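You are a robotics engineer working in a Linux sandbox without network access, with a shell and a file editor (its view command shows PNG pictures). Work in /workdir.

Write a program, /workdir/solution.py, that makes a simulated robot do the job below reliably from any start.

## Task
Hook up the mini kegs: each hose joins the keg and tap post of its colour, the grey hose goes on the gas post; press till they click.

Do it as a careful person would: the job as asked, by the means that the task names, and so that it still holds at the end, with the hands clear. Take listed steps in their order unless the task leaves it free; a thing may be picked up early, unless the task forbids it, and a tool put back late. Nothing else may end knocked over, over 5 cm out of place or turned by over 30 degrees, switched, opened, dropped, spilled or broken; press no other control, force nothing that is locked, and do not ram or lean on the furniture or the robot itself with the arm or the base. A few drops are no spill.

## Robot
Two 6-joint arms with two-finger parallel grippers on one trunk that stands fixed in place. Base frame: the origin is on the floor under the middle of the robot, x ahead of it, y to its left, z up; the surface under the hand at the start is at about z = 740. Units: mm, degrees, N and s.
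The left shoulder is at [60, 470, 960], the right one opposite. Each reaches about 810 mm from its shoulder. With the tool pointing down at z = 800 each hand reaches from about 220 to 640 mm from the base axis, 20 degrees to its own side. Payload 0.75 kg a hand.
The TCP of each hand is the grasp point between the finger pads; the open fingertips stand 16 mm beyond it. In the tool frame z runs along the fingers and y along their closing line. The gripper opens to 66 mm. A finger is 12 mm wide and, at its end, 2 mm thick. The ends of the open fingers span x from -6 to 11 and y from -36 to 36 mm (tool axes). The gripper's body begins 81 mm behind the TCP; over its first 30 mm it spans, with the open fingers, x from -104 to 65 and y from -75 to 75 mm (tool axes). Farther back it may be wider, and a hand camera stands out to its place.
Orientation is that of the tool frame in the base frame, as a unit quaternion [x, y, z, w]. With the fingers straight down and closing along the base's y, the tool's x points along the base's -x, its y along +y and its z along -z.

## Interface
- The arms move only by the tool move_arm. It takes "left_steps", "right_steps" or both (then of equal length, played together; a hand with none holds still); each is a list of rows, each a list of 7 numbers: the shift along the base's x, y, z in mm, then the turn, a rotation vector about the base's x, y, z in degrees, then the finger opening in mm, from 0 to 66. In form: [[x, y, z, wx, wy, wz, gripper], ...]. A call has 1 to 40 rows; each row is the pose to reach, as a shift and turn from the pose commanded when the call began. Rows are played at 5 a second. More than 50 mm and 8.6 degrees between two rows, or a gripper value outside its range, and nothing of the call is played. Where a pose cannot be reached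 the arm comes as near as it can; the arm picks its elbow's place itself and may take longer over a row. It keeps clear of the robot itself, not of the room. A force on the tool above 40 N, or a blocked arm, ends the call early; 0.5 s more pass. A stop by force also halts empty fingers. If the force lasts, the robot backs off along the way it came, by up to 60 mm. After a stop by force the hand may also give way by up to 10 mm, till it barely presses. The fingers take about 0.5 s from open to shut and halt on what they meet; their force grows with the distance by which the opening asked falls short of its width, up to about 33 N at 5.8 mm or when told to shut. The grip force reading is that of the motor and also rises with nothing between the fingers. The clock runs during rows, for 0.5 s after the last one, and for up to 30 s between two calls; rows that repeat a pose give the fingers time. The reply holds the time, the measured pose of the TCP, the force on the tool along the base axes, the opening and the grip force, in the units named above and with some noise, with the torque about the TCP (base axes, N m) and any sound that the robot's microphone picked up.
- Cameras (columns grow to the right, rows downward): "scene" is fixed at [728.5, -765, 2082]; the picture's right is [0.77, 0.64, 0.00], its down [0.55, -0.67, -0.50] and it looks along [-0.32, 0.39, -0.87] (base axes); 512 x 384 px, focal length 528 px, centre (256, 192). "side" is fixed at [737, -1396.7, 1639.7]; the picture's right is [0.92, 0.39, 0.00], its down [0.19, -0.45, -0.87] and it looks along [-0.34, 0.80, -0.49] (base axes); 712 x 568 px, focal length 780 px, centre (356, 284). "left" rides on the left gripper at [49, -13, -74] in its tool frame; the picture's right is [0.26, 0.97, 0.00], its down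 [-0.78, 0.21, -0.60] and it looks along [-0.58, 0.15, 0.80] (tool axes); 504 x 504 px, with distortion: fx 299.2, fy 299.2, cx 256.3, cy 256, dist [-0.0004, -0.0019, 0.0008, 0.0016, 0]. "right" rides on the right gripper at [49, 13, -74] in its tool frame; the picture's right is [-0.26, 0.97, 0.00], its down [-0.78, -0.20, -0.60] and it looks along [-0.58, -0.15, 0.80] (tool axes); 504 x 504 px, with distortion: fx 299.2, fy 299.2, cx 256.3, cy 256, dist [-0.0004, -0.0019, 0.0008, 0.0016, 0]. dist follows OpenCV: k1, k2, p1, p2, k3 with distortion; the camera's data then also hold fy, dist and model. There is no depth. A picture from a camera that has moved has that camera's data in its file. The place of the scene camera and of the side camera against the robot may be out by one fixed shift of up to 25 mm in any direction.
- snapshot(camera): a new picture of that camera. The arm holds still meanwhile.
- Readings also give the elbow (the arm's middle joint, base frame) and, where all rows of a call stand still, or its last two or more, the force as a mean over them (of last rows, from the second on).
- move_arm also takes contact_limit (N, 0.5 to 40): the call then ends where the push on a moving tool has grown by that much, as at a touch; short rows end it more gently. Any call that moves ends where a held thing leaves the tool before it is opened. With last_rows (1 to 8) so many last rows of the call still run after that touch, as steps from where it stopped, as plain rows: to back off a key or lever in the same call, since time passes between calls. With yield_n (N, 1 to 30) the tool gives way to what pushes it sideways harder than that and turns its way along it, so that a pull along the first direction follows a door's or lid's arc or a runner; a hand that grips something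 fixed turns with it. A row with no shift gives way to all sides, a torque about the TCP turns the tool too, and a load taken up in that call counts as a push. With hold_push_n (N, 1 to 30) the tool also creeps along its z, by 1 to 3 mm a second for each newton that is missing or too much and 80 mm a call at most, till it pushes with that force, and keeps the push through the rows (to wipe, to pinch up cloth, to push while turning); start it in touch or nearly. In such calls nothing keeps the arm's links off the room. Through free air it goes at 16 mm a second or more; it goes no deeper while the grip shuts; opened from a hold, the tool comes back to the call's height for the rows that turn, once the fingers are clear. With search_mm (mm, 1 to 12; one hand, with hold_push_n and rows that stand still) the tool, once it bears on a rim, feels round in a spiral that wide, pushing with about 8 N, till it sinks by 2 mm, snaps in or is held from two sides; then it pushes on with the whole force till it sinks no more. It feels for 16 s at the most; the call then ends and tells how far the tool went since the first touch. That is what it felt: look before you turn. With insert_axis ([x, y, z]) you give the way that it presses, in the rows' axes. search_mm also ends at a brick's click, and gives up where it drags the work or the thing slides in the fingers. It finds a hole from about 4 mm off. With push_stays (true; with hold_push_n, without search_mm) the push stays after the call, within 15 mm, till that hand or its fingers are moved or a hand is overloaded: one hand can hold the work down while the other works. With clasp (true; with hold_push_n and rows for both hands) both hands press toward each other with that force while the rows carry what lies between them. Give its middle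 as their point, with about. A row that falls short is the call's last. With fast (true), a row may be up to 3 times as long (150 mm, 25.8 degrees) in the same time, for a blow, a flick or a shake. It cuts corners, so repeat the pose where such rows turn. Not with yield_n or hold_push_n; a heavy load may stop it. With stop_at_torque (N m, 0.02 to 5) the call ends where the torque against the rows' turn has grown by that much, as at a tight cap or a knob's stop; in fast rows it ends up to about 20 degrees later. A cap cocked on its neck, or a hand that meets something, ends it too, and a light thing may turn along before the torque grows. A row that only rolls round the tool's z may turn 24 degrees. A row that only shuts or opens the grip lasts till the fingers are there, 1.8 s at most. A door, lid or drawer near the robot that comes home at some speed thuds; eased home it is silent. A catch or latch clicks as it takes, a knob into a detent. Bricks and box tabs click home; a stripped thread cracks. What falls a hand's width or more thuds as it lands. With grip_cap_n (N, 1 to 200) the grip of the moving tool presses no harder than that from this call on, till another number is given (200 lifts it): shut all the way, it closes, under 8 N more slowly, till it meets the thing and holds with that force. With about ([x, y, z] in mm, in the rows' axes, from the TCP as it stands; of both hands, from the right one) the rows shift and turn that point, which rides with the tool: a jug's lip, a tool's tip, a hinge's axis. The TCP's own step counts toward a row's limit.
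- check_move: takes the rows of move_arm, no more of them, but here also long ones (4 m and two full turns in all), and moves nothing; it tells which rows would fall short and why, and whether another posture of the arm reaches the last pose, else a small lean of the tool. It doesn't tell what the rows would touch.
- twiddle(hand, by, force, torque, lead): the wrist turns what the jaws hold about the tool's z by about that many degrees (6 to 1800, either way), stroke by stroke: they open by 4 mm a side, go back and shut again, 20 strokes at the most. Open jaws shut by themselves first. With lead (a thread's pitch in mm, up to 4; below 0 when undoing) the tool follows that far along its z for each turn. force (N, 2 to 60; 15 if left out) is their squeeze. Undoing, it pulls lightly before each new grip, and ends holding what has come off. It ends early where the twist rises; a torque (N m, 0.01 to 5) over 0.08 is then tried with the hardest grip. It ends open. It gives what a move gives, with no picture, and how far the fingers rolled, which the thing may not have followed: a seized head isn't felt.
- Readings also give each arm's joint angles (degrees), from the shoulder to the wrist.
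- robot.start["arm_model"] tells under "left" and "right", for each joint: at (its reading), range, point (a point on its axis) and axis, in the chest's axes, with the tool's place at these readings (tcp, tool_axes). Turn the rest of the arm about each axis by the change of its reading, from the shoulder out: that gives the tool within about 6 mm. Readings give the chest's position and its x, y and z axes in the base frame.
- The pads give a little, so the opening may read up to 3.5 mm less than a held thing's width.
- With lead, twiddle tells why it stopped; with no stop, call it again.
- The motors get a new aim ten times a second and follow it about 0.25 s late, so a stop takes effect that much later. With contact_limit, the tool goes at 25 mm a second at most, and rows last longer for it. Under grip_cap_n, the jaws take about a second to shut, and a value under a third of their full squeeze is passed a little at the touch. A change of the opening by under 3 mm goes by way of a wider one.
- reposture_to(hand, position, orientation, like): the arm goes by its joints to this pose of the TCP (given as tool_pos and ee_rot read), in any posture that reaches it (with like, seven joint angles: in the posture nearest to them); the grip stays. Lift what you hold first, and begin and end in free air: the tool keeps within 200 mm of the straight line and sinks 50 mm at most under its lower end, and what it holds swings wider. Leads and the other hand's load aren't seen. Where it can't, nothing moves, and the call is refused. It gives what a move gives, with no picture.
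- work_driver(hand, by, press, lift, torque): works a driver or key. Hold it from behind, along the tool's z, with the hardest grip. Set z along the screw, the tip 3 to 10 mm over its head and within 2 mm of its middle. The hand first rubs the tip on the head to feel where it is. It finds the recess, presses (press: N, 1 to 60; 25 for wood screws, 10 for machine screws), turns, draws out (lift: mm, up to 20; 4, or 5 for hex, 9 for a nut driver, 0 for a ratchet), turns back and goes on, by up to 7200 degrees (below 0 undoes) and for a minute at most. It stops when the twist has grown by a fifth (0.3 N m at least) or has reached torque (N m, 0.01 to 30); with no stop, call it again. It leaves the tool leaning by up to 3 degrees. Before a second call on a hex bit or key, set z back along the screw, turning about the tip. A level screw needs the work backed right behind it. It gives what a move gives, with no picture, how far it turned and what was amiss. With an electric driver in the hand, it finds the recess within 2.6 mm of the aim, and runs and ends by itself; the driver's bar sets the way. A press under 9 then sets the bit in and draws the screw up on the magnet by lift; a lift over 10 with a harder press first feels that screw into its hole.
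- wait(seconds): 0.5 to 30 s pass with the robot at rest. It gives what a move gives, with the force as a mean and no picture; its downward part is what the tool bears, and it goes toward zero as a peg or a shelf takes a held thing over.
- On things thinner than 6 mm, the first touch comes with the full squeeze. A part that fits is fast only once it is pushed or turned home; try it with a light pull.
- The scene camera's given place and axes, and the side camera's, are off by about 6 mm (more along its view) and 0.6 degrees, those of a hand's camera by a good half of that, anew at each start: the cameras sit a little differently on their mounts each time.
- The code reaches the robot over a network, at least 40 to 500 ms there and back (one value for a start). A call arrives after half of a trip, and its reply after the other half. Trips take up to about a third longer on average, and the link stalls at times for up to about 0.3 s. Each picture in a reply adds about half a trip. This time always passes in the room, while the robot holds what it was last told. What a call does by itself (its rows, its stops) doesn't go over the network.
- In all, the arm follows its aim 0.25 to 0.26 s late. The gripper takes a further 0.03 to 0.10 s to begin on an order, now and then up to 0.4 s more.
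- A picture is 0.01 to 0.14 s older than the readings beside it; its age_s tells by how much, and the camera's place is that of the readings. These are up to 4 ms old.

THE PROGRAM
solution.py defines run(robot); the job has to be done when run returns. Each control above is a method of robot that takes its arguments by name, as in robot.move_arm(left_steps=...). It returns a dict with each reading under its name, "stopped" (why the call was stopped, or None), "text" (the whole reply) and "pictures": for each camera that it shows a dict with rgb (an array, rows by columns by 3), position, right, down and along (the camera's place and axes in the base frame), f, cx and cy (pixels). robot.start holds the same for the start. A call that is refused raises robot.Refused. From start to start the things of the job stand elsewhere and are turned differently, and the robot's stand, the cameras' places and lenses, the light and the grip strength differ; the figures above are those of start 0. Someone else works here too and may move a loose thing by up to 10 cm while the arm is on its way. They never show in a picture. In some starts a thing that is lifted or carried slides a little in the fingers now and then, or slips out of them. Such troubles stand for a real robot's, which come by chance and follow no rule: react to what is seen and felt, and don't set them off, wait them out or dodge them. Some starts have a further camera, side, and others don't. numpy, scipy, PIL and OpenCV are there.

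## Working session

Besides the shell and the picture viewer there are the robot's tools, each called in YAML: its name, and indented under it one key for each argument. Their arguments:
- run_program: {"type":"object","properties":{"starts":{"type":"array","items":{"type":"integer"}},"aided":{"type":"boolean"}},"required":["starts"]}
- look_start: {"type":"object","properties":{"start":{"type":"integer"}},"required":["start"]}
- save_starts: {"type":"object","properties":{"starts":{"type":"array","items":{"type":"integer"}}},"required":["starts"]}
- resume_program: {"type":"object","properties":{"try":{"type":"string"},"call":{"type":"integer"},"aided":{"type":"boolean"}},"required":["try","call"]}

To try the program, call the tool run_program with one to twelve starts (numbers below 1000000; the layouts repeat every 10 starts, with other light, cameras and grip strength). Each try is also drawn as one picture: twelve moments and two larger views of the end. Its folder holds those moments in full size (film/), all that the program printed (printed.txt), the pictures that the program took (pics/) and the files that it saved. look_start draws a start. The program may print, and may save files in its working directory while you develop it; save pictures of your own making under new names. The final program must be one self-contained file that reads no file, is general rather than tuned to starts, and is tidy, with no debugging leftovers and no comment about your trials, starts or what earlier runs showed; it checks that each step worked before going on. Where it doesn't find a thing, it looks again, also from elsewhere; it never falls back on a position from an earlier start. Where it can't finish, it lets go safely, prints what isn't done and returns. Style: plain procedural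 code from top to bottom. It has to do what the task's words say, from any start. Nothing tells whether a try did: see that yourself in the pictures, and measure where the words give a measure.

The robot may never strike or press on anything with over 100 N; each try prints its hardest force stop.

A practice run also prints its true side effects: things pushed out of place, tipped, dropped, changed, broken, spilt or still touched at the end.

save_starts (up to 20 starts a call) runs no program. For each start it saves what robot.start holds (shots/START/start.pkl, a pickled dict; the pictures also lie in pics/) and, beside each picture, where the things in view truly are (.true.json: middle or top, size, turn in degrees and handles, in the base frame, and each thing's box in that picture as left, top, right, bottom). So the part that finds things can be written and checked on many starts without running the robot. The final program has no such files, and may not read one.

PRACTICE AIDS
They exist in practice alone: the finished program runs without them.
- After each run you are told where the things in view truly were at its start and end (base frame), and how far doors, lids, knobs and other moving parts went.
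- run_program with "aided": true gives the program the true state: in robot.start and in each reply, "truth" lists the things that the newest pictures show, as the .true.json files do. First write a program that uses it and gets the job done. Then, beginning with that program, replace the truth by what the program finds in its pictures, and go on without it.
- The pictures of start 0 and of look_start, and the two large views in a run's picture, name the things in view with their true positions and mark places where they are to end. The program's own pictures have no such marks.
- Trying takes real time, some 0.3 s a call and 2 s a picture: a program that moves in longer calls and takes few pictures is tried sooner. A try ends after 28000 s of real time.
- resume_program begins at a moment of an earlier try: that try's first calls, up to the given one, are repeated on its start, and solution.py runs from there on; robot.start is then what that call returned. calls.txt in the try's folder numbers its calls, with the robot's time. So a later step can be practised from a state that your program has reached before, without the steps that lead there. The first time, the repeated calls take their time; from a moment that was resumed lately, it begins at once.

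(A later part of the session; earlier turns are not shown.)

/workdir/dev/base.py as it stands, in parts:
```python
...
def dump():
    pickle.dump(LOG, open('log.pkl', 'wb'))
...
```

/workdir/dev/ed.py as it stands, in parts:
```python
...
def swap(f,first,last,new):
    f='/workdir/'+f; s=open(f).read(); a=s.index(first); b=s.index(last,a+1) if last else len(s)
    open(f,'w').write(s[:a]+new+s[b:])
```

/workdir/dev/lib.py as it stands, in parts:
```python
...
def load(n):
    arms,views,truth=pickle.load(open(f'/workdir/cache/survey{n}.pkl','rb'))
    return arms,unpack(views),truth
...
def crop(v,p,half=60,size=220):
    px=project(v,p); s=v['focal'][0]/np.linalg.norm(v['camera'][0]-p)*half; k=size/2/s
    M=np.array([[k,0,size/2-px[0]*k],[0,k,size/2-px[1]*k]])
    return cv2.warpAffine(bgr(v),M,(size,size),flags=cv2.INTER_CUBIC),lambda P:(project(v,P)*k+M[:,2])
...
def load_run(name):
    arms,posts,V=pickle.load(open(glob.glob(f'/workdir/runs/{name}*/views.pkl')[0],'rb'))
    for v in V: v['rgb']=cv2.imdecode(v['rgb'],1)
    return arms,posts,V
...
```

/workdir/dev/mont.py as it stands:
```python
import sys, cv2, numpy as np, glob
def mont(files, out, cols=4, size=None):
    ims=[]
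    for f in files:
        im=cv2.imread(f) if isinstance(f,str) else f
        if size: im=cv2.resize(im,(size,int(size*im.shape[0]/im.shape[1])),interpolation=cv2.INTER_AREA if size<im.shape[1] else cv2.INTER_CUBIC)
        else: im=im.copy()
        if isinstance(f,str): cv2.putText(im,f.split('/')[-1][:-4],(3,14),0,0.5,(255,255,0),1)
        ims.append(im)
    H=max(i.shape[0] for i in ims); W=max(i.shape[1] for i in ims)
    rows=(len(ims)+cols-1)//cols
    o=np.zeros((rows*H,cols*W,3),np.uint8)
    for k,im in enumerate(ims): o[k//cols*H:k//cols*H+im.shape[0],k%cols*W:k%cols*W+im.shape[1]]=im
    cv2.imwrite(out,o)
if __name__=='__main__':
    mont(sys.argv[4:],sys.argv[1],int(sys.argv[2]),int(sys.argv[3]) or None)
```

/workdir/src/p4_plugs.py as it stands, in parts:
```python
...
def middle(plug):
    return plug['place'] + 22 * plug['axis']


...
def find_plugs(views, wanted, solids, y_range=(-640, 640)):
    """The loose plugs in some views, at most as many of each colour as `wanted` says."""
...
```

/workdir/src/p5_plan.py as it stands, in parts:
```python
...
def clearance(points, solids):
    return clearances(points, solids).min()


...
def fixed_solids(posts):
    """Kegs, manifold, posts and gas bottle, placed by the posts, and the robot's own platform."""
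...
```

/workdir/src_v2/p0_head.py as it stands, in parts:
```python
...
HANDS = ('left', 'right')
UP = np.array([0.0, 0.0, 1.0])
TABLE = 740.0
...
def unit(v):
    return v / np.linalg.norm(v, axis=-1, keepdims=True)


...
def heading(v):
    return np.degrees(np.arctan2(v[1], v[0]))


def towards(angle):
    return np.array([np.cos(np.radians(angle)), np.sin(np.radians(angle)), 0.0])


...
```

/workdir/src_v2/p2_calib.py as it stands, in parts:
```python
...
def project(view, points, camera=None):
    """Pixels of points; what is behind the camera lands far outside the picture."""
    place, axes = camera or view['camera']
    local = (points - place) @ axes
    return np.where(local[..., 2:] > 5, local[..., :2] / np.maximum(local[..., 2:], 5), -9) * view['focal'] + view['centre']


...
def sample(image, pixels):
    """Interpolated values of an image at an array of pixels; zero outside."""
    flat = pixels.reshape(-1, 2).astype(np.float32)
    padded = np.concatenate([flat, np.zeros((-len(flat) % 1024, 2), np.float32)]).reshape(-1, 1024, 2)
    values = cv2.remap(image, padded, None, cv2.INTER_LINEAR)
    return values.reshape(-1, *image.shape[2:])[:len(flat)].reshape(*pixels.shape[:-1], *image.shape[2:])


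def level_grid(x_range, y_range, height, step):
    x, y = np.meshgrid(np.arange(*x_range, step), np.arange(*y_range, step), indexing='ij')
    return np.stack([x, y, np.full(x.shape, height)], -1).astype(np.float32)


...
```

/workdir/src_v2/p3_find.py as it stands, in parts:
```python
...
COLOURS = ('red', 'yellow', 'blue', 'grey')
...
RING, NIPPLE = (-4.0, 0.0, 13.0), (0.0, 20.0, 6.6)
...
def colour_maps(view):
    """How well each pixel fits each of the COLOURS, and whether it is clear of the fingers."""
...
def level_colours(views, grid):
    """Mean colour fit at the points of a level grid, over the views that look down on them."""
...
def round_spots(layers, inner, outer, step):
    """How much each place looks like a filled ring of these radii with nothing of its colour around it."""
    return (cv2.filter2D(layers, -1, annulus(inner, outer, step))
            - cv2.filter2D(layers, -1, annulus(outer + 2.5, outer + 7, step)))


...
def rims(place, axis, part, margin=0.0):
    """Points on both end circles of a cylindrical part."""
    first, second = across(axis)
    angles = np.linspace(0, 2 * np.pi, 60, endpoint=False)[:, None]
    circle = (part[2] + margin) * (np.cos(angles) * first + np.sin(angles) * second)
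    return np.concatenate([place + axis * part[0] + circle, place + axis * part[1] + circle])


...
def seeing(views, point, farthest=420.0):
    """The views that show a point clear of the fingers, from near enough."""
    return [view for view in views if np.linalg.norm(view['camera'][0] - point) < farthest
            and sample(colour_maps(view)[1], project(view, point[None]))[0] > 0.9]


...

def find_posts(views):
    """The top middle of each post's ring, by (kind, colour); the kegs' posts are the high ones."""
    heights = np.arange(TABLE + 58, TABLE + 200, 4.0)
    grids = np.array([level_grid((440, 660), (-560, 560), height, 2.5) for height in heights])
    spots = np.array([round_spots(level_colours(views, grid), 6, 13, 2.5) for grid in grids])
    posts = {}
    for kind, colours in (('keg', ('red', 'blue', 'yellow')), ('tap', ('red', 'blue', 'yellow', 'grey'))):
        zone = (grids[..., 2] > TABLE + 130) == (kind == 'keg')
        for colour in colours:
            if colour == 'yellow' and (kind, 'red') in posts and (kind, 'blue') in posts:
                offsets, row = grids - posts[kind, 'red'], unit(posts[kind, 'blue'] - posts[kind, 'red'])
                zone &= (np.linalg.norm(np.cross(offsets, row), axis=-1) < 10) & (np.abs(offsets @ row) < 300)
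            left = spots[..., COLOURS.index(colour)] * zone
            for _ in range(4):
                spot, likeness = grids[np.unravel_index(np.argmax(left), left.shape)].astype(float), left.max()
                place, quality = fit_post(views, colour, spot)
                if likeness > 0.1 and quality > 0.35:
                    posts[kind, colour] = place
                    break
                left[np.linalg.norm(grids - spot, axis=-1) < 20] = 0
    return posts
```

View /workdir/start0/pics/000_side.png

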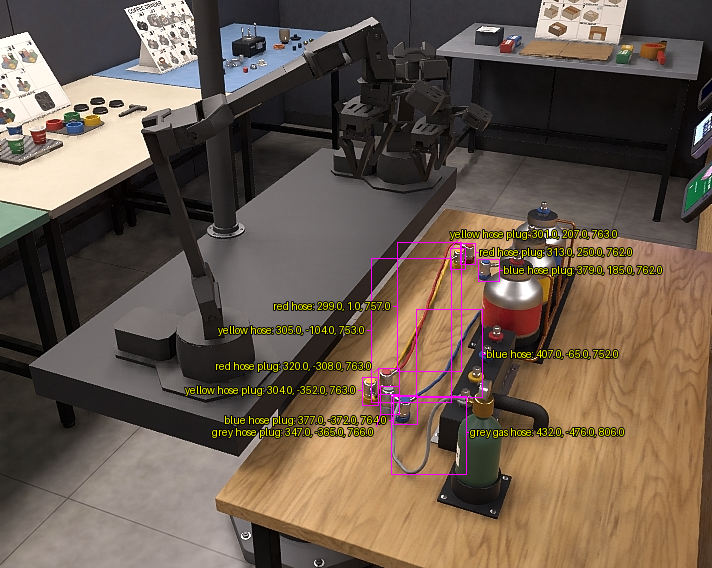

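```bash
cd /workdir; ls dev; cat dev/t25.py dev/t26.py dev/show.py dev/ed.py dev/xh.py; ls runs/021_start120; cat runs/021_start121/dbg.txt | cut -c1-170 | head -70
```

```text
ba.py
ba2.py
base.py
brief.sh
e1.py
e2.py
e3.py
ed.py
fit.py
fit2.py
geo.py
jf.py
lib.py
mk_insp.py
mont.py
ok_v1.py
prof.py
show.py
t1.py
t10.py
t11.py
t12.py
t13.py
t14.py
t15.py
t16.py
t17.py
t18.py
t19.py
t2.py
t20.py
t21.py
t22.py
t23.py
t24.py
t25.py
t26.py
t27.py
t28.py
t3.py
t4.py
t5.py
t6.py
t7.py
t8.py
t9.py
trace.py
x1.py
x2.py
x3.py
x4.py
x_common.py
x_survey.py
xh.py
exec(open('/workdir/dev/lib.py').read())
ims=[]
for r in range(120,130):
    a,p,V=load_run('021_start%d'%r)
    if r==129: a,V,_=load(129)
    V=V[:20]
    g=level_grid((215,560),(-560,560),TABLE+6,1.45)[::-1,::-1]
    tot=0;W=1e-6
    for v in V:
        s=v['camera'][0]-g; d=np.linalg.norm(s,axis=-1); px=project(v,g)
        w=sample(colour_maps(v)[1],px)*(s[...,2]/d)**40
        tot=tot+sample(bgr(v),px)*w[...,None]; W=W+w
    im=(tot/W[...,None]).astype(np.uint8).copy(); cv2.putText(im,str(r),(5,20),0,.7,(255,255,0),2); ims.append(im)
cv2.imwrite('v/a.png',np.vstack([np.hstack(ims[i:i+2]) for i in range(0,10,2)]))
exec(open('/workdir/dev/lib.py').read())
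D=pickle.load(open('cache/insp.pkl','rb')); ims=[]; last=None
for i in eval(sys.argv[1]):
    r,ns,pl=D[i]
    if r!=last: arms,posts,V=load_run('021_start%d'%r); last=r
    W=[V[n] for n in ns]; S=np.concatenate([fixed_solids(posts),*[plug_solids(p)[1:] for p in pl]]); t=time.time()
    M=[hose_maps(v,pl) for v in W]; H=[follow_hose(W,M,p,S,330) for p in pl]
    print(i,r,ns,'%.1fs'%(time.time()-t),[(p['colour'],len(h)*6) for p,h in zip(pl,H)])
    v=W[int(sys.argv[2]) if len(sys.argv)>2 else 0]; im=bgr(v).copy()
    for p,h in zip(pl,H):
        for q,z in zip(project(v,h),h[:,2]): cv2.circle(im,tuple(int(x) for x in q),1,(0,255,0) if z<750 else (255,255,255) if z<775 else (255,0,255),-1)
    for p in pl: draw_plug(im,lambda P:project(v,P),p,(0,0,0))
    c=np.clip(project(v,middle(pl[0])).astype(int),130,373); im=cv2.resize(im[c[1]-130:c[1]+130,c[0]-130:c[0]+130],(380,380))
    cv2.putText(im,f'{i}',(5,25),0,.9,(255,255,0),2); ims.append(im)
mont(ims,'v/a.png',4,380)
# python dev/show.py RUN 1,2,3 [cols] [size]
exec(open('/workdir/dev/lib.py').read())
arms,posts,V=load_run(sys.argv[1])
ns=[int(x) for x in sys.argv[2].split(',')]
cols=int(sys.argv[3]) if len(sys.argv)>3 else 3
ims=[]
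for n in ns:
    im=bgr(V[n]).copy(); cv2.putText(im,str(n),(5,20),0,.7,(255,255,0),2); ims.append(im)
while len(ims)%cols: ims.append(ims[0]*0)
out=np.vstack([np.hstack(ims[i:i+cols]) for i in range(0,len(ims),cols)])
if len(sys.argv)>4: out=cv2.resize(out,None,fx=float(sys.argv[4]),fy=float(sys.argv[4]),interpolation=cv2.INTER_AREA)
cv2.imwrite('/workdir/v/a.png',out)
def sub(f,*pairs):
    f='/workdir/'+f; s=open(f).read()
    for a,b in pairs:
        assert a in s,(f,a)
        s=s.replace(a,b)
    open(f,'w').write(s)
def swap(f,first,last,new):
    f='/workdir/'+f; s=open(f).read(); a=s.index(first); b=s.index(last,a+1) if last else len(s)
    open(f,'w').write(s[:a]+new+s[b:])

# ---- experiment helpers
def _strip(p): return {k: v for k, v in p.items() if k != 'views'}
def save_state(name, work, **extra):
    w = dict(work, robot=None, plugs=[_strip(p) for p in work['plugs']], seated={k: _strip(p) for k, p in work['seated'].items()})
    _pickle.dump((w, extra), open(f'/workdir/cache/{name}.pkl', 'wb'))
def load_state(name, robot):
    w, extra = _pickle.load(open(f'/workdir/cache/{name}.pkl', 'rb')); w['robot'] = robot; _S['work'] = w
    for a in w['arms'].values(): take_readings(a, robot.start)
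    return w, extra
def plug_of(work, colour, sign): return max([p for p in work['plugs'] if p['colour'] == colour], key=lambda p: sign * p['place'][1])
def _run(robot): experiment(robot)
calls.txt
dbg.txt
film
film.png
pics
printed.txt
solution.py
views.pkl
  40  stock 2.5s [17, 18, 19] red[ 355 -149  762] t1 b92 m0.56; red[420 354 762] t0 b72 m0.46; yel[ 303 -329  762] t1 b142 m0.61; yel[301 234 761] t1 b177 m0.61; blu[344 
  40 ready 35s {'kr': [527, 12, 918], 'kb': [527, 272, 919], 'ky': [527, 142, 918], 'tr': [528, -118, 823], 'tb': [528, -189, 823], 'ty': [529, -258, 822], 'tg': [529, -3
  81  stock 3.2s [20, 21, 22] red[420 354 762] t1 b73 m0.46; blu[343 340 762] t0 b59 m0.48 | old 5
  81 JOB 0.7s (('keg', 'blue'), 'left', (24, 15, 180, 0), '', '0.2', 'blu[343 340 762] t0 b59 m0.48')
  94   refit #23 [ 0.8 -1.7  0.7] q0.76
 100   grip 22.8
 102   hand #24 open22.8 pad[ 4.5 -0.7 22.6] lean13 roll0.4 q0.74
 109   hand #25 open22.8 pad[ 4.3 -0.7 22.8] lean14 roll0.7 q0.78
 109   post [-0.1  0.4  0.6] q1.00
 119   PRESS True [0.2 0.2 3.8]17 [-0.3  0.3 -2.1]15 n7
 135  stock 2.0s [26, 27, 28] yel[ 303 -329  762] t1 b141 m0.61; blu[ 437 -177  761] t0 b121 m0.54 | old 4
 135 JOB 0.2s (('tap', 'blue'), 'right', (23, 0, 195, 0), '', '0.1', 'blu[ 437 -177  761] t0 b121 m0.54')
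 140   refit #29 [-0.8 -0.6  0.5] q0.71
 147   grip 23.0
 148   hand #30 open23.0 pad[-0.2  0.3 20.7] lean-0 roll-0.0 q0.64
 152   hand #31 open23.0 pad[-0.3  0.7 20.4] lean1 roll-0.7 q0.84
 152   post [-0.6  0.2  0.4] q0.64
 162   PRESS True [1.4 0.  4.5]15 [ 0.8 -0.3 -1.6]15 n7
 176  stock 1.6s [32, 33, 34] red[ 355 -149  761] t0 b94 m0.60; yel[ 302 -329  762] t2 b138 m0.55 | old 3
 176 JOB 0.8s (('tap', 'red'), 'right', (24, 15, 180, 0), '', '0.3', 'red[ 355 -149  761] t0 b94 m0.60')
 180   refit #35 [-0.   0.5  0.8] q0.75
 185   grip 23.3
 186   hand #36 open23.3 pad[-1.5  0.5 22.6] lean15 roll-0.1 q0.81
 191   hand #37 open23.3 pad[-1.9  0.7 23.2] lean16 roll-0.2 q0.90
 191   post [-0.9 -0.   0.1] q0.62
 205   PRESS True [1.7 0.3 0.4]18 [ 0.5 -0.1 -4.4]18 n8
 221  stock 1.0s [38, 39, 40] red[421 330 762] t1 b149 m0.56; yel[301 236 765] t1 b84 m0.34 | old 2
 236  stock 1.2s [41, 42, 43] red[421 330 762] t1 b149 m0.56; yel[ 302 -329  762] t1 b141 m0.62; yel[301 236 765] t1 b84 m0.34; gre[ 323 -432  761] t0 b-32 m0.42 | old 0
 236 JOB 1.0s (('tap', 'yellow'), 'right', (23, 0, 180, 0), '', '0.4', 'yel[ 302 -329  762] t1 b141 m0.62')
 242   refit #44 [-0.8 -0.1 -0.2] q0.88
 246   grip 22.9
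 248   hand #45 open22.9 pad[-0.8  0.3 22.3] lean-0 roll0.1 q0.80
 251   hand #46 open22.9 pad[-0.4  0.3 22.3] lean-1 roll0.1 q0.81
 251   post [-0.6  0.2  0.2] q0.67
 264   PRESS True [ 0.8 -0.7  3.7]17 [ 0.6 -0.7 -2.3]16 n7
 282  stock 0.5s [47, 48, 49] red[421 330 763] t1 b148 m0.50; yel[299 233 763] t0 b-140 m0.63 | old 1
 282 JOB 1.1s (('keg', 'yellow'), 'left', (24, 15, 180, 12), '', '0.8', 'yel[299 233 763] t0 b-140 m0.63')
 288   refit #50 [ 0.1  0.1 -0.2] q0.84
 293   grip 22.8
 294   hand #51 open22.8 pad[ 1.  -0.5 24.3] lean15 roll1.0 q0.65
 299   hand #52 open22.8 pad[ 1.1 -0.8 24.4] lean15 roll1.4 q0.72
 299   post [ 0.4 -0.4  0.2] q0.65
 314   PRESS True [-1.2  1.3  1.8]19 [-1.6  1.8 -4.5]18 n9
 329  stock 0.6s [53, 54, 55] red[421 330 762] t1 b149 m0.59 | old 1
 329 JOB 1.1s (('keg', 'red'), 'left', (25, 30, 165, -12), '', '2.4', 'red[421 330 762] t1 b149 m0.59')
 337   refit #56 [ 1.8 -0.4  0.5] q0.82
 344   grip 23.2
 345   hand #57 open23.2 pad[ 1.4 -0.7 25.1] lean29 roll1.2 q0.86
 352   hand #58 open23.2 pad[ 1.8 -0.9 25.2] lean29 roll1.6 q0.87
 352   post [ 1.4 -0.5  0.3] q0.51
 363   PRESS False [ 0.5 -0.8 12.2]3 [ 0.3 -1.2 10.1]11 [-1.6  1.   3.4]19 n8
 364     ! ['left'] None pop [ 531.3    7.9 1009.3] 23.2
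 367   hand #59 open23.2 pad[ 0.3 -0.3 22.4] lean38 roll0.0 q0.92
 367   post [ 0.7 -0.8  0.7] q0.64
 380   PRESS True [-0.5  1.6  3.1]14 [-1.3  2.4 -0.9]17 n8
 395  stock 0.4s [60, 61, 62] gre[ 323 -432  761] t1 b-32 m0.39 | old 0
 395 JOB 0.3s (('tap', 'grey'), 'right', (24, 15, 180, 0), '', '0.4', 'gre[ 323 -432  761] t1 b-32 m0.39')
 405   refit #63 [-0.1  0.8  0.2] q0.53
 411   grip 23.1
 412   hand #64 open23.1 pad[-3.5  0.9 23.9] lean24 roll-2.6 q0.86
 422   hand #65 open23.1 pad[-3.6  0.9 24. ] lean24 roll-2.8 q0.90
 422   post [-1.   0.4  0.7] q1.00
 439   PRESS False [-1.3 -0.1 12. ]4 [ 1.2 -0.5  3.3]13 [ 0.5 -0.5  0.4]20 [ 0.6 -0.5 -0.1]27 [ 1.  -0.4 -0.4]33 [ 0.7 -0.4 -0.6]30 n14
 441   hand #66 open23.0 pad[-5.   0.5 21.4] lean25 roll-1.9 q0.90
 441   post [-1.1  0.5  0.9] q1.00
 458   PRESS False [-0.3 -1.1 12.9]3 [ 1.8 -0.8  3.1]13 [ 2.1 -0.8  2.7]24 [ 1.8 -1.   2.3]31 [ 2.1 -0.8  1.8]32 [ 1.8 -1.   1.7]25 n13
 460   hand #67 open23.0 pad[-5.3  0.4 22.1] lean23 roll-1.9 q0.87
 460   post [-1.1  0.5  1. ] q1.00
 477   PRESS False [-0.6 -0.3 11.5]3 [ 1.3 -0.8  3.3]14 [ 1.5 -0.7  1.5]22 [ 1.6 -0.8  1.1]30 [ 1.6 -1.   0.7]30 [ 1.2 -1.   0.1]27 n13
 479   hand #68 open23.0 pad[-6.3  0.6 21. ] lean24 roll-2.1 q0.87
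```

```bash
cd /workdir; python dev/t25.py
```

```text
(no output)
```

View /workdir/v/a.png

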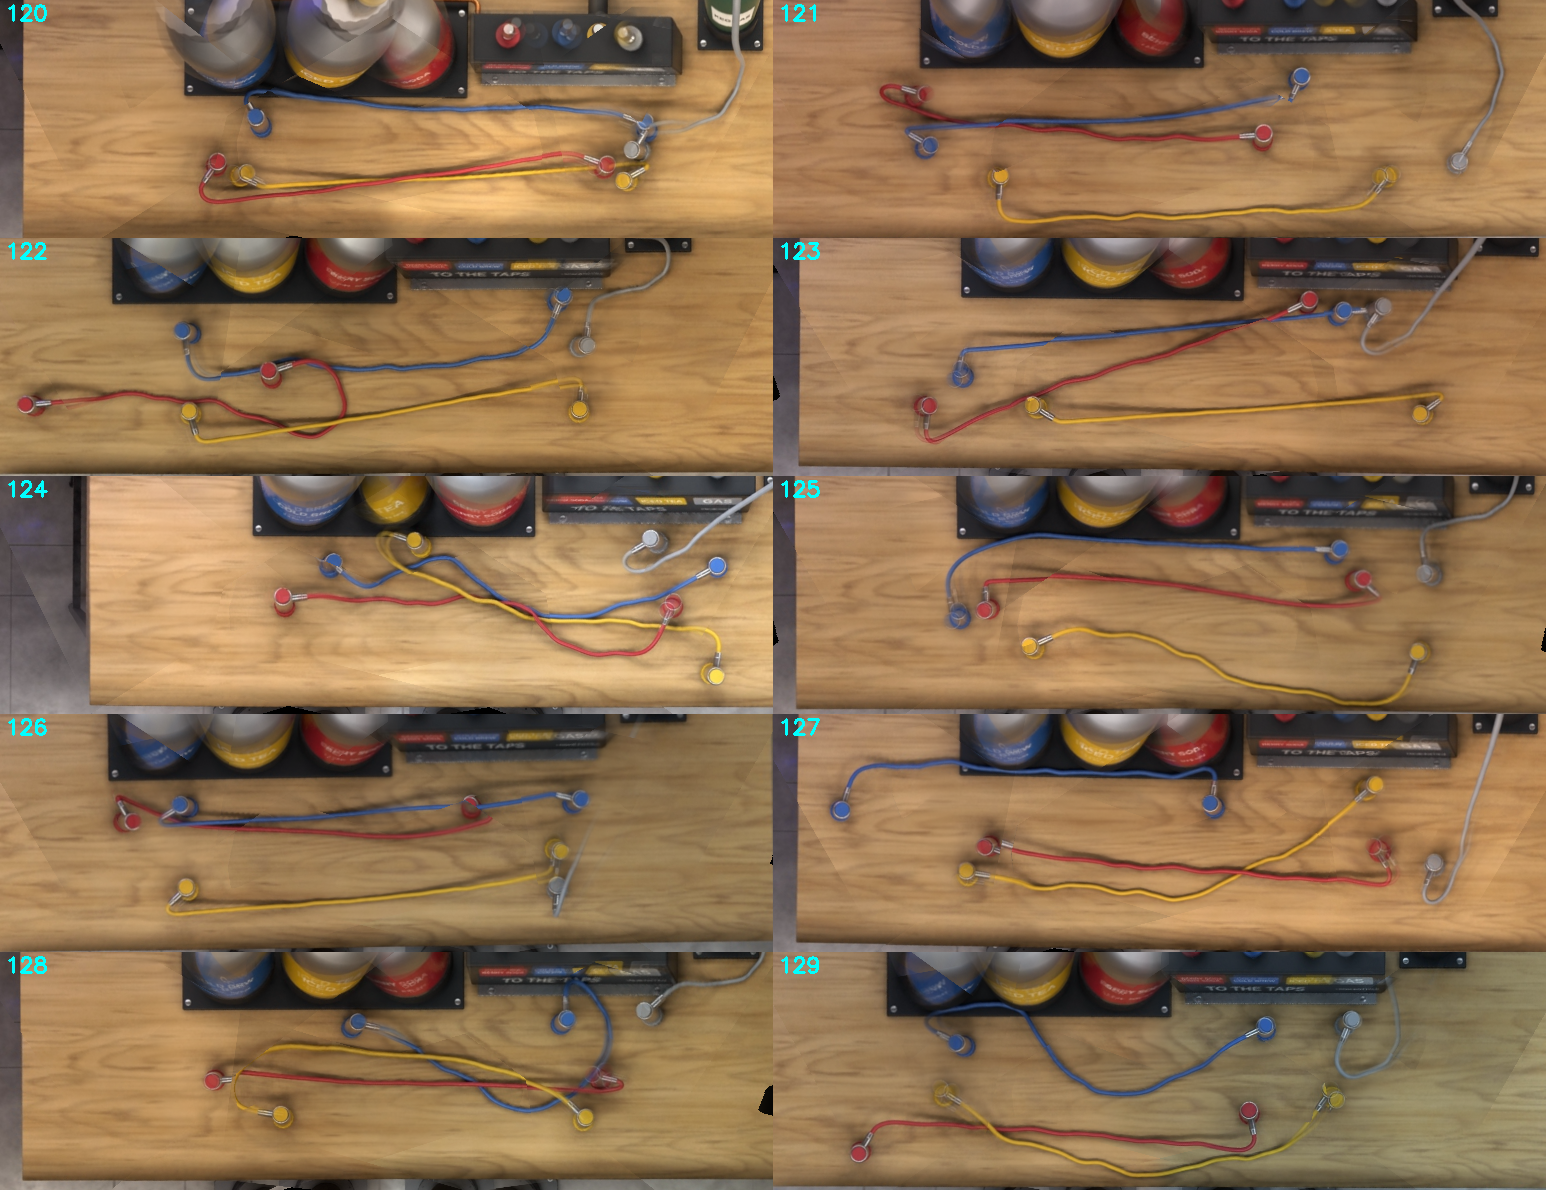

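```bash
cd /workdir; cp -r src src_v3; cat > /tmp/e.py <<'EOF'
exec(open('/workdir/dev/ed.py').read())
swap('src/p3_find.py','def find_posts','XXXX' if 0 else None,'''def find_posts(views):
    """The top middle of each post's ring, by (kind, colour). All posts stand in one row; the kegs' are the high ones."""
    heights = np.arange(TABLE + 58, TABLE + 200, 4.0)
    grids = np.array([level_grid((440, 660), (-560, 560), height, 2.5) for height in heights])
    spots = np.array([round_spots(level_colours(views, grid), 6, 13, 2.5) for grid in grids])
    posts = {}
    for kind, colours in (('keg', ('red', 'blue', 'yellow')), ('tap', ('red', 'blue', 'yellow', 'grey'))):
        for colour in colours:
            zone = (grids[..., 2] > TABLE + 130) == (kind == 'keg')
            for (other, _), place in posts.items():
                zone &= np.linalg.norm(grids[..., :2] - place[:2], axis=-1) > 40
                zone &= (np.abs(grids[..., 2] - place[2]) < 10) | (other != kind)
            if len(posts) > 1:
                first, second = list(posts.values())[:2]
                zone &= np.abs((grids - first) @ unit(np.cross(second - first, UP))) < 12
                zone &= np.min([np.abs(grids[..., 1] - place[1]) for place in posts.values()], axis=0) < 240
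            left = spots[..., COLOURS.index(colour)] * zone
            for _ in range(4):
                spot, likeness = grids[np.unravel_index(np.argmax(left), left.shape)].astype(float), left.max()
                place, quality = fit_post(views, colour, spot)
                if likeness > 0.1 and quality > 0.35:
                    posts[kind, colour] = place
                    break
                left[np.linalg.norm(grids - spot, axis=-1) < 20] = 0
    return posts
''')
EOF
python /tmp/e.py; cat > dev/t29.py <<'EOF'
exec(open('/workdir/dev/lib.py').read())
_fp=fit_post; L=[]
def fit_post(v,c,s,*a):
    r=_fp(v,c,s,*a); L.append('%s%.2f'%(c[0],r[1])); return r
for n in sys.argv[1:]:
    L.clear()
    if len(n)>4: a,p,V=load_run(n); V=V[:20]
    else: a,V,t=load(int(n))
    t=time.time(); P=find_posts(V)
    print(n,'%.0fs'%(time.time()-t),len(P),' '.join(k[0][0]+k[1][0]+str(np.round(p).astype(int)) for k,p in P.items()),' '.join(L))
EOF
python dev/t29.py 129 104 0 3 5 8 021_start120 021_start124 021_start125 021_start128
```

```text
129 20s 6 kr[532  59 918] kb[532 318 919] ky[532 189 919] tr[532 -71 822] ty[ 531 -212  822] tg[ 540 -379  838] r0.93 b0.91 y0.62 r0.88 b0.28 b0.13 b0.23 b0.25 y0.80 g0.47
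104 20s 7 kr[ 537 -140  918] kb[538 121 919] ky[537 -10 919] tr[ 537 -270  823] tb[ 537 -340  823] ty[ 537 -410  822] tg[ 538 -480  822] r0.98 b0.95 y0.71 r0.96 b0.96 y0.94 g1.00
0 21s 7 kr[487 -43 918] kb[487 218 919] ky[486  88 919] tr[ 483 -174  823] tb[ 482 -244  822] ty[ 481 -314  822] tg[ 481 -384  822] r0.79 b0.87 y0.75 r0.96 b0.96 y0.98 g0.98
3 20s 7 kr[536 -47 917] kb[538 214 918] ky[537  83 917] tr[ 533 -176  822] tb[ 532 -246  822] ty[ 531 -316  821] tg[ 530 -386  822] r0.97 b0.93 y0.74 r0.95 b0.96 y0.89 g0.94
5 20s 7 kr[533 -41 916] kb[534 218 916] ky[533  88 917] tr[ 532 -170  820] tb[ 531 -240  821] ty[ 531 -310  821] tg[ 530 -380  821] r0.98 b0.94 y0.96 r0.92 b0.96 y0.98 g0.99
8 21s 7 kr[542 -36 919] kb[542 223 918] ky[542  93 918] tr[ 543 -166  824] tb[ 543 -236  824] ty[ 543 -306  824] tg[ 543 -377  824] r0.96 b0.95 y0.92 r0.98 b0.98 y0.99 g0.99
021_start120 18s 7 kr[485 -44 920] kb[486 219 919] ky[486  88 918] tr[ 483 -174  824] tb[ 482 -244  823] ty[ 482 -314  822] tg[ 481 -384  822] r0.83 b0.81 y0.68 r0.97 b0.95 y0.88 g0.98
021_start124 17s 6 kr[ 537 -141  918] kb[538 119 919] tr[ 537 -271  823] tb[ 537 -341  823] ty[ 536 -411  823] tg[ 537 -481  823] r0.94 b0.78 y0.30 y0.18 y0.05 y0.13 r0.89 b0.91 y0.68 g0.98
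021_start125 20s 7 kr[537 -42 916] kb[536 219 917] ky[535  89 917] tr[ 533 -173  822] tb[ 532 -243  822] ty[ 531 -312  821] tg[ 529 -382  821] r0.95 b0.87 y0.81 r0.87 b0.85 y0.80 g0.99
021_start128 18s 7 kr[542 -37 918] kb[542 222 918] ky[542  92 918] tr[ 543 -167  823] tb[ 543 -237  823] ty[ 542 -307  823] tg[ 543 -377  824] r0.86 b0.89 y0.80 r0.96 b0.95 y0.91 g0.99
```

```bash
cd /workdir; cat > dev/t30.py <<'EOF'
exec(open('/workdir/dev/lib.py').read())
ims=[]
for (a,V,_),pts in ((load(129),[('blue',[532,-141,822]),('grey',[531,-282,822])]),((lambda r:(r[0],r[2][:20],0))(load_run('021_start124')),[('yellow',[537,-10,918])])):
    for c,p in pts:
        p=np.array(p,float); W=sorted(seeing(V,p),key=lambda v:np.linalg.norm(v['camera'][0]-p))
        print(c,fit_post(V,c,p),len(W))
        for v in (W*3)[:6]:
            im,f=crop(v,p,35,220); cv2.polylines(im,[cv2.convexHull((f(rims(p,UP,RING))*8).astype(np.int32))],True,(0,255,0),1,cv2.LINE_AA,3); ims.append(im)
        for v in (W*3)[:6]:
            m=colour_maps(v)[0][COLOURS.index(c)]; im,f=crop(dict(v,rgb=np.dstack([(m*255).astype(np.uint8)]*3)),p,35,220); ims.append(im)
mont(ims,'v/a.png',6,200)
EOF
python dev/t30.py
```

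```text
blue (array([ 531.6, -141.7,  822.1]), np.float64(0.9411764705882353)) 6
grey (array([ 530.9, -281.6,  822.3]), np.float64(0.9288702928870293)) 6
yellow (array([537.5, -10.8, 918.6]), np.float64(0.33507853403141363)) 5
```

View /workdir/v/a.png

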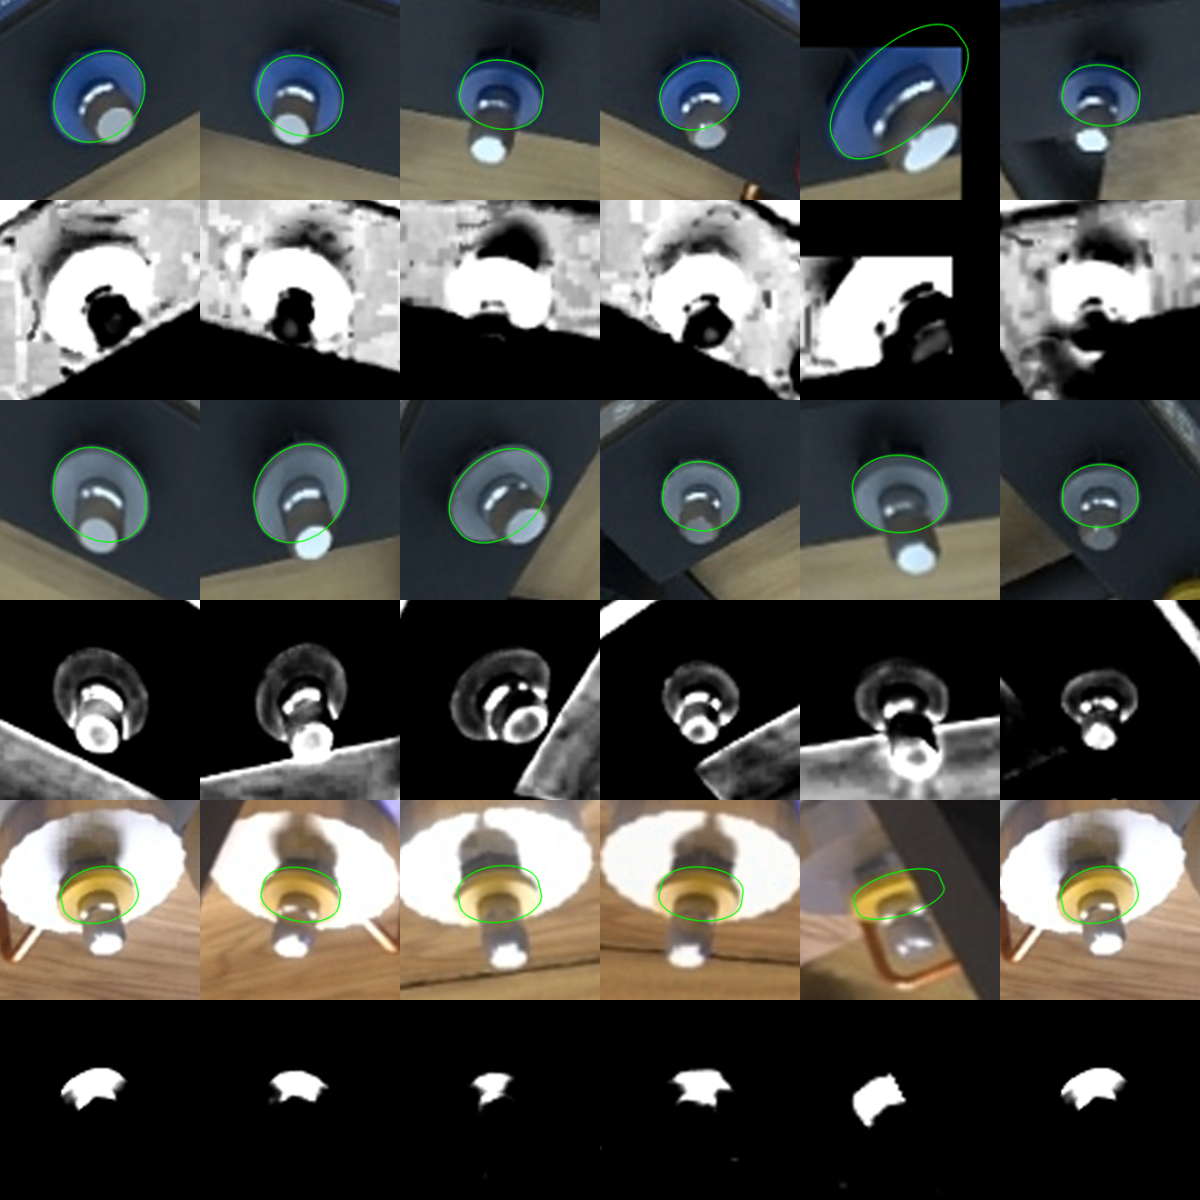

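```bash
cd /workdir; cat > dev/t31.py <<'EOF'
exec(open('/workdir/dev/lib.py').read())
# colour samples by known geometry
out={}
rng=np.random.default_rng(0)
def sets():
    for n in list(range(10))+[104,129]:
        a,V,t=load(n); yield str(n),V
    for r in range(120,129):
        a,p,V=load_run('021_start%d'%r); yield str(r),V[:20]
PO={}
for name,V in sets():
    L=int(name)%10
    if L not in PO: PO[L]=find_posts(V)
    posts=PO[L]; S=fixed_solids(posts)
    plugs=find_plugs(V,dict(red=2,yellow=2,blue=2,grey=1),S)
    posts={k:fit_post(V,k[1],p)[0] for k,p in posts.items()}
    for hand in HANDS:
        D={}
        def add(k,v,P):
            px=project(v,P); ok=sample(colour_maps(v)[1],px)>.99
            D.setdefault(k,[]).append(sample(cv2.GaussianBlur(v['rgb'],(0,0),.6),px)[ok])
        for v in V:
            if v['hand']!=hand: continue
            cam=v['camera'][0]
            add('wood',v,level_grid((240,430),(cam[1]-200,cam[1]+200),TABLE,9).reshape(-1,3))
            for k,p in posts.items():
                if np.linalg.norm(cam-p)<380 and clearance(np.linspace(p+25*UP,cam,30),S)>0:
                    h=heading(cam-p); add('ring '+k[1],v,np.array([p+r*towards(h+a) for r in (9.5,11) for a in range(-100,101,20)]))
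                    if k[0]=='tap': add('box',v,np.array([p-12*UP+r*towards(h+a) for r in (18,21) for a in range(-90,91,20)]))
            for p in plugs:
                if np.linalg.norm(cam-p['place'])<380 and p['merit']>.3 and clearance(np.linspace(middle(p),cam,30),S)>0:
                    h=heading(cam-p['place']); add('cap '+p['colour'],v,np.array([p['place']+45*p['axis']+r*towards(a) for r in (3,6) for a in range(0,360,60)]))
                    if np.linalg.norm((cam-p['place'])[:2])>110: add('collar '+p['colour'],v,np.array([p['place']+z*p['axis']+14.2*towards(h+a) for z in (5,9) for a in range(-45,46,15)]))
        out[name,hand]={k:np.concatenate(x) for k,x in D.items()}
        print(name,hand,*['%s%s'%(k,np.median(out[name,hand][k],0).astype(int)) for k in ('wood','box','ring grey') if len(out[name,hand].get(k,[]))],flush=True)
pickle.dump(out,open('cache/colours.pkl','wb'))
EOF
timeout 570 python dev/t31.py
```

```text
0 left wood[178 135  92]
0 right wood[175 132  80] box[44 42 39] ring grey[136 129 120]
1 left wood[173 134  93]
1 right wood[171 134  85] box[49 48 48] ring grey[133 131 129]
2 left wood[179 139  95] box[40 39 41]
2 right wood[184 151 102] box[45 47 50] ring grey[134 138 144]
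3 left wood[157 124  88]
3 right wood[165 131  88] box[39 39 42] ring grey[118 118 123]
4 left wood[172 137  95]
4 right wood[171 132  86] box[39 38 39] ring grey[121 119 119]
5 left wood[167 128  86]
5 right wood[179 139  92] box[39 38 40] ring grey[126 122 125]
6 left wood[172 131  88] box[46 43 44]
6 right wood[153 117  76] box[38 36 37] ring grey[112 109 111]
7 left wood[253 191 127]
7 right wood[178 138  91] box[43 42 44] ring grey[125 122 125]
8 left wood[170 130  82]
8 right wood[181 139  89] box[44 42 43] ring grey[132 127 126]
9 left wood[168 130  87] box[50 48 48]
9 right wood[166 126  82] box[41 39 39] ring grey[120 115 115]
104 left wood[178 141  99]
104 right wood[158 130  89] box[38 40 44] ring grey[113 119 124]
129 left wood[151 120  83] box[40 39 42]
129 right wood[132 122  90] box[32 39 46] ring grey[ 96 114 128]
120 left wood[171 128  83]
120 right wood[194 147  95] box[52 50 49] ring grey[155 151 146]
121 left wood[161 117  81]
121 right wood[168 129  86] box[42 41 42] ring grey[122 119 123]
122 left wood[160 126  80] box[28 28 27]
122 right wood[170 129  79] box[37 35 34] ring grey[118 113 108]
123 left wood[162 124  89]
123 right wood[164 121  78] box[37 35 35] ring grey[111 105 106]
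124 left wood[201 158 110]
124 right wood[206 169 119] box[61 63 68] ring grey[173 178 187]
125 left wood[173 132  91]
125 right wood[157 123  81] box[39 38 40] ring grey[112 111 114]
126 left wood[161 127  87] box[35 34 34]
126 right wood[145 119  82] box[35 37 41] ring grey[105 110 115]
127 left wood[169 130  89]
127 right wood[182 135  87] box[39 37 38] ring grey[123 118 118]
128 left wood[168 129  82]
128 right wood[159 129  82] box[39 42 43] ring grey[116 120 120]
```

```bash
cd /workdir; cat > dev/t32.py <<'EOF'
import pickle,numpy as np,cv2
D=pickle.load(open('cache/colours.pkl','rb'))
C={'wood':(60,90,130),'box':(90,90,90),'red':(0,0,255),'yellow':(0,255,255),'blue':(255,100,0),'grey':(255,255,255)}
ims=[]
for norm in (0,1):
    a=np.zeros((520,640,3),np.uint8); b=a.copy()
    for (n,h),d in D.items():
        g=np.array([170,131,86])/np.median(d['wood'],0) if norm else 1
        for k,x in d.items():
            x=(x[::12] if k=='wood' else x)*g
            L=np.log(x+4); warm=L[:,0]-L[:,1]; gold=L[:,1]-L[:,2]; v=x.max(1)
            for w,go,vv in zip(warm,gold,v):
                col=C[k.split()[-1]]; col=col if not k.startswith('cap') else tuple(int(c*.6+40) for c in col)
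                cv2.circle(a,(int(240+w*280),int(330-go*230)),0,col,-1); cv2.circle(b,(int(240+go*230),int(510-vv*1.7)),0,col,-1)
    for im in (a,):
        for t in np.arange(-1,1.6,.5): cv2.putText(im,'%.1f'%t,(int(240+t*280),515),0,.4,(0,255,0)); cv2.putText(im,'%.1f'%t,(0,int(330-t*230)),0,.4,(0,255,0))
    for t in np.arange(-1,1.6,.5): cv2.putText(b,'%.1f'%t,(int(240+t*230),515),0,.4,(0,255,0))
    for t in range(50,300,50): cv2.putText(b,str(t),(0,int(510-t*1.7)),0,.4,(0,255,0))
    ims.append(np.hstack([a,b]))
cv2.imwrite('v/a.png',np.vstack(ims))
EOF
python dev/t32.py
```

```text
/workdir/dev/t32.py:11: RuntimeWarning: divide by zero encountered in log
  L=np.log(x+4); warm=L[:,0]-L[:,1]; gold=L[:,1]-L[:,2]; v=x.max(1)
Traceback (most recent call last):
  File "/workdir/dev/t32.py", line 14, in <module>
    cv2.circle(a,(int(240+w*280),int(330-go*230)),0,col,-1); cv2.circle(b,(int(240+go*230),int(510-vv*1.7)),0,col,-1)
                  ~~~^^^^^^^^^^^
OverflowError: cannot convert float infinity to integer
```

View /workdir/v/a.png

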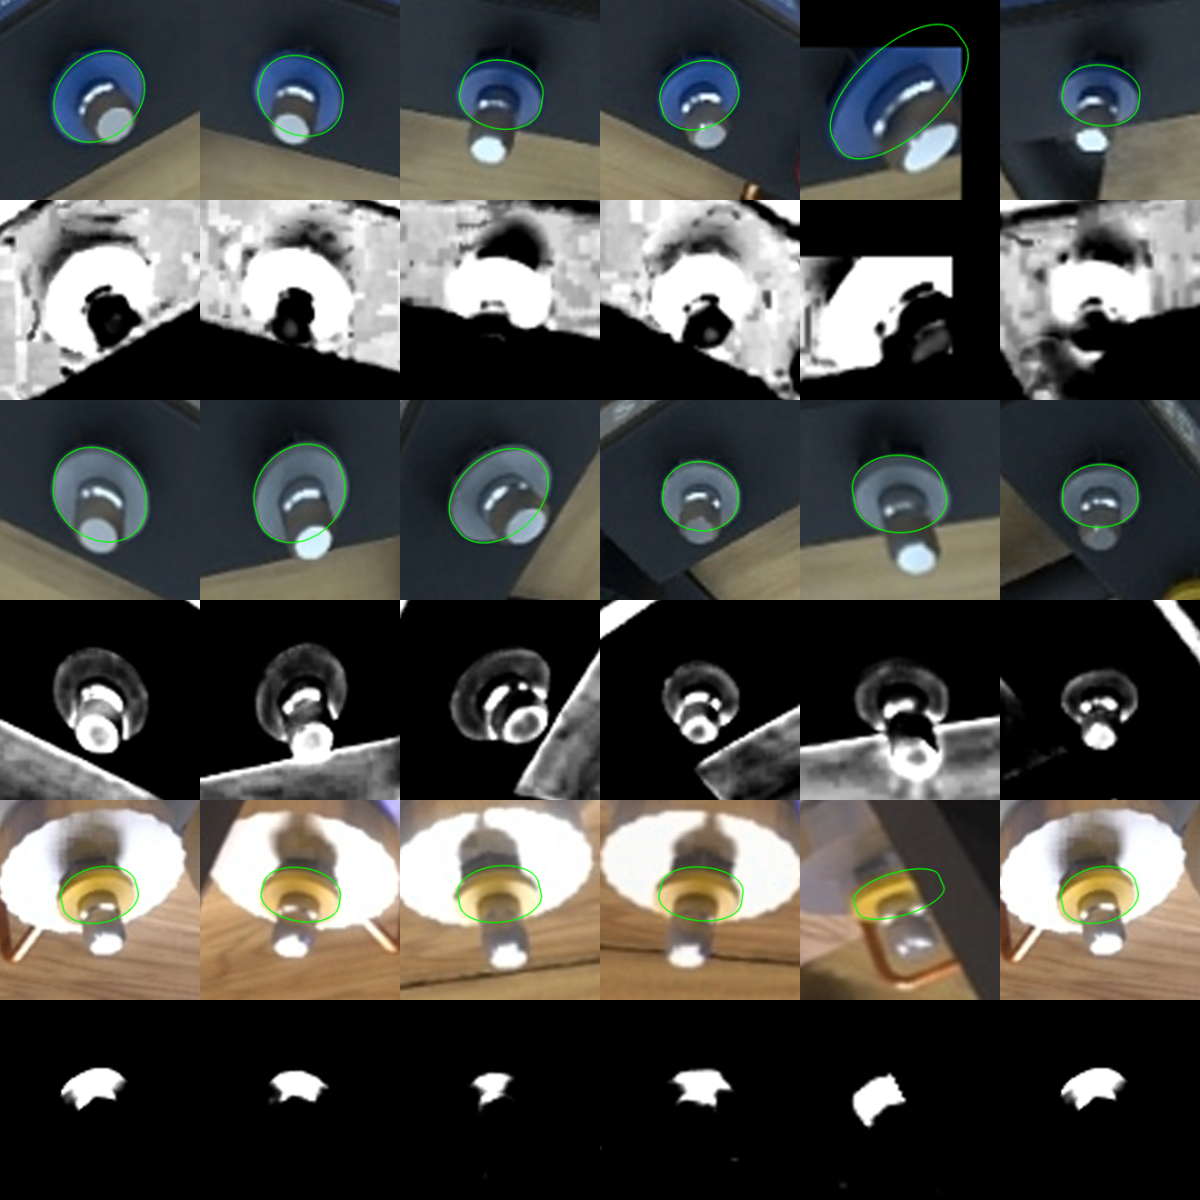

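```bash
cd /workdir; sed -i 's/else x)\*g/else x).astype(float)*g/' dev/t32.py; python dev/t32.py
```

```text
(no output)
```

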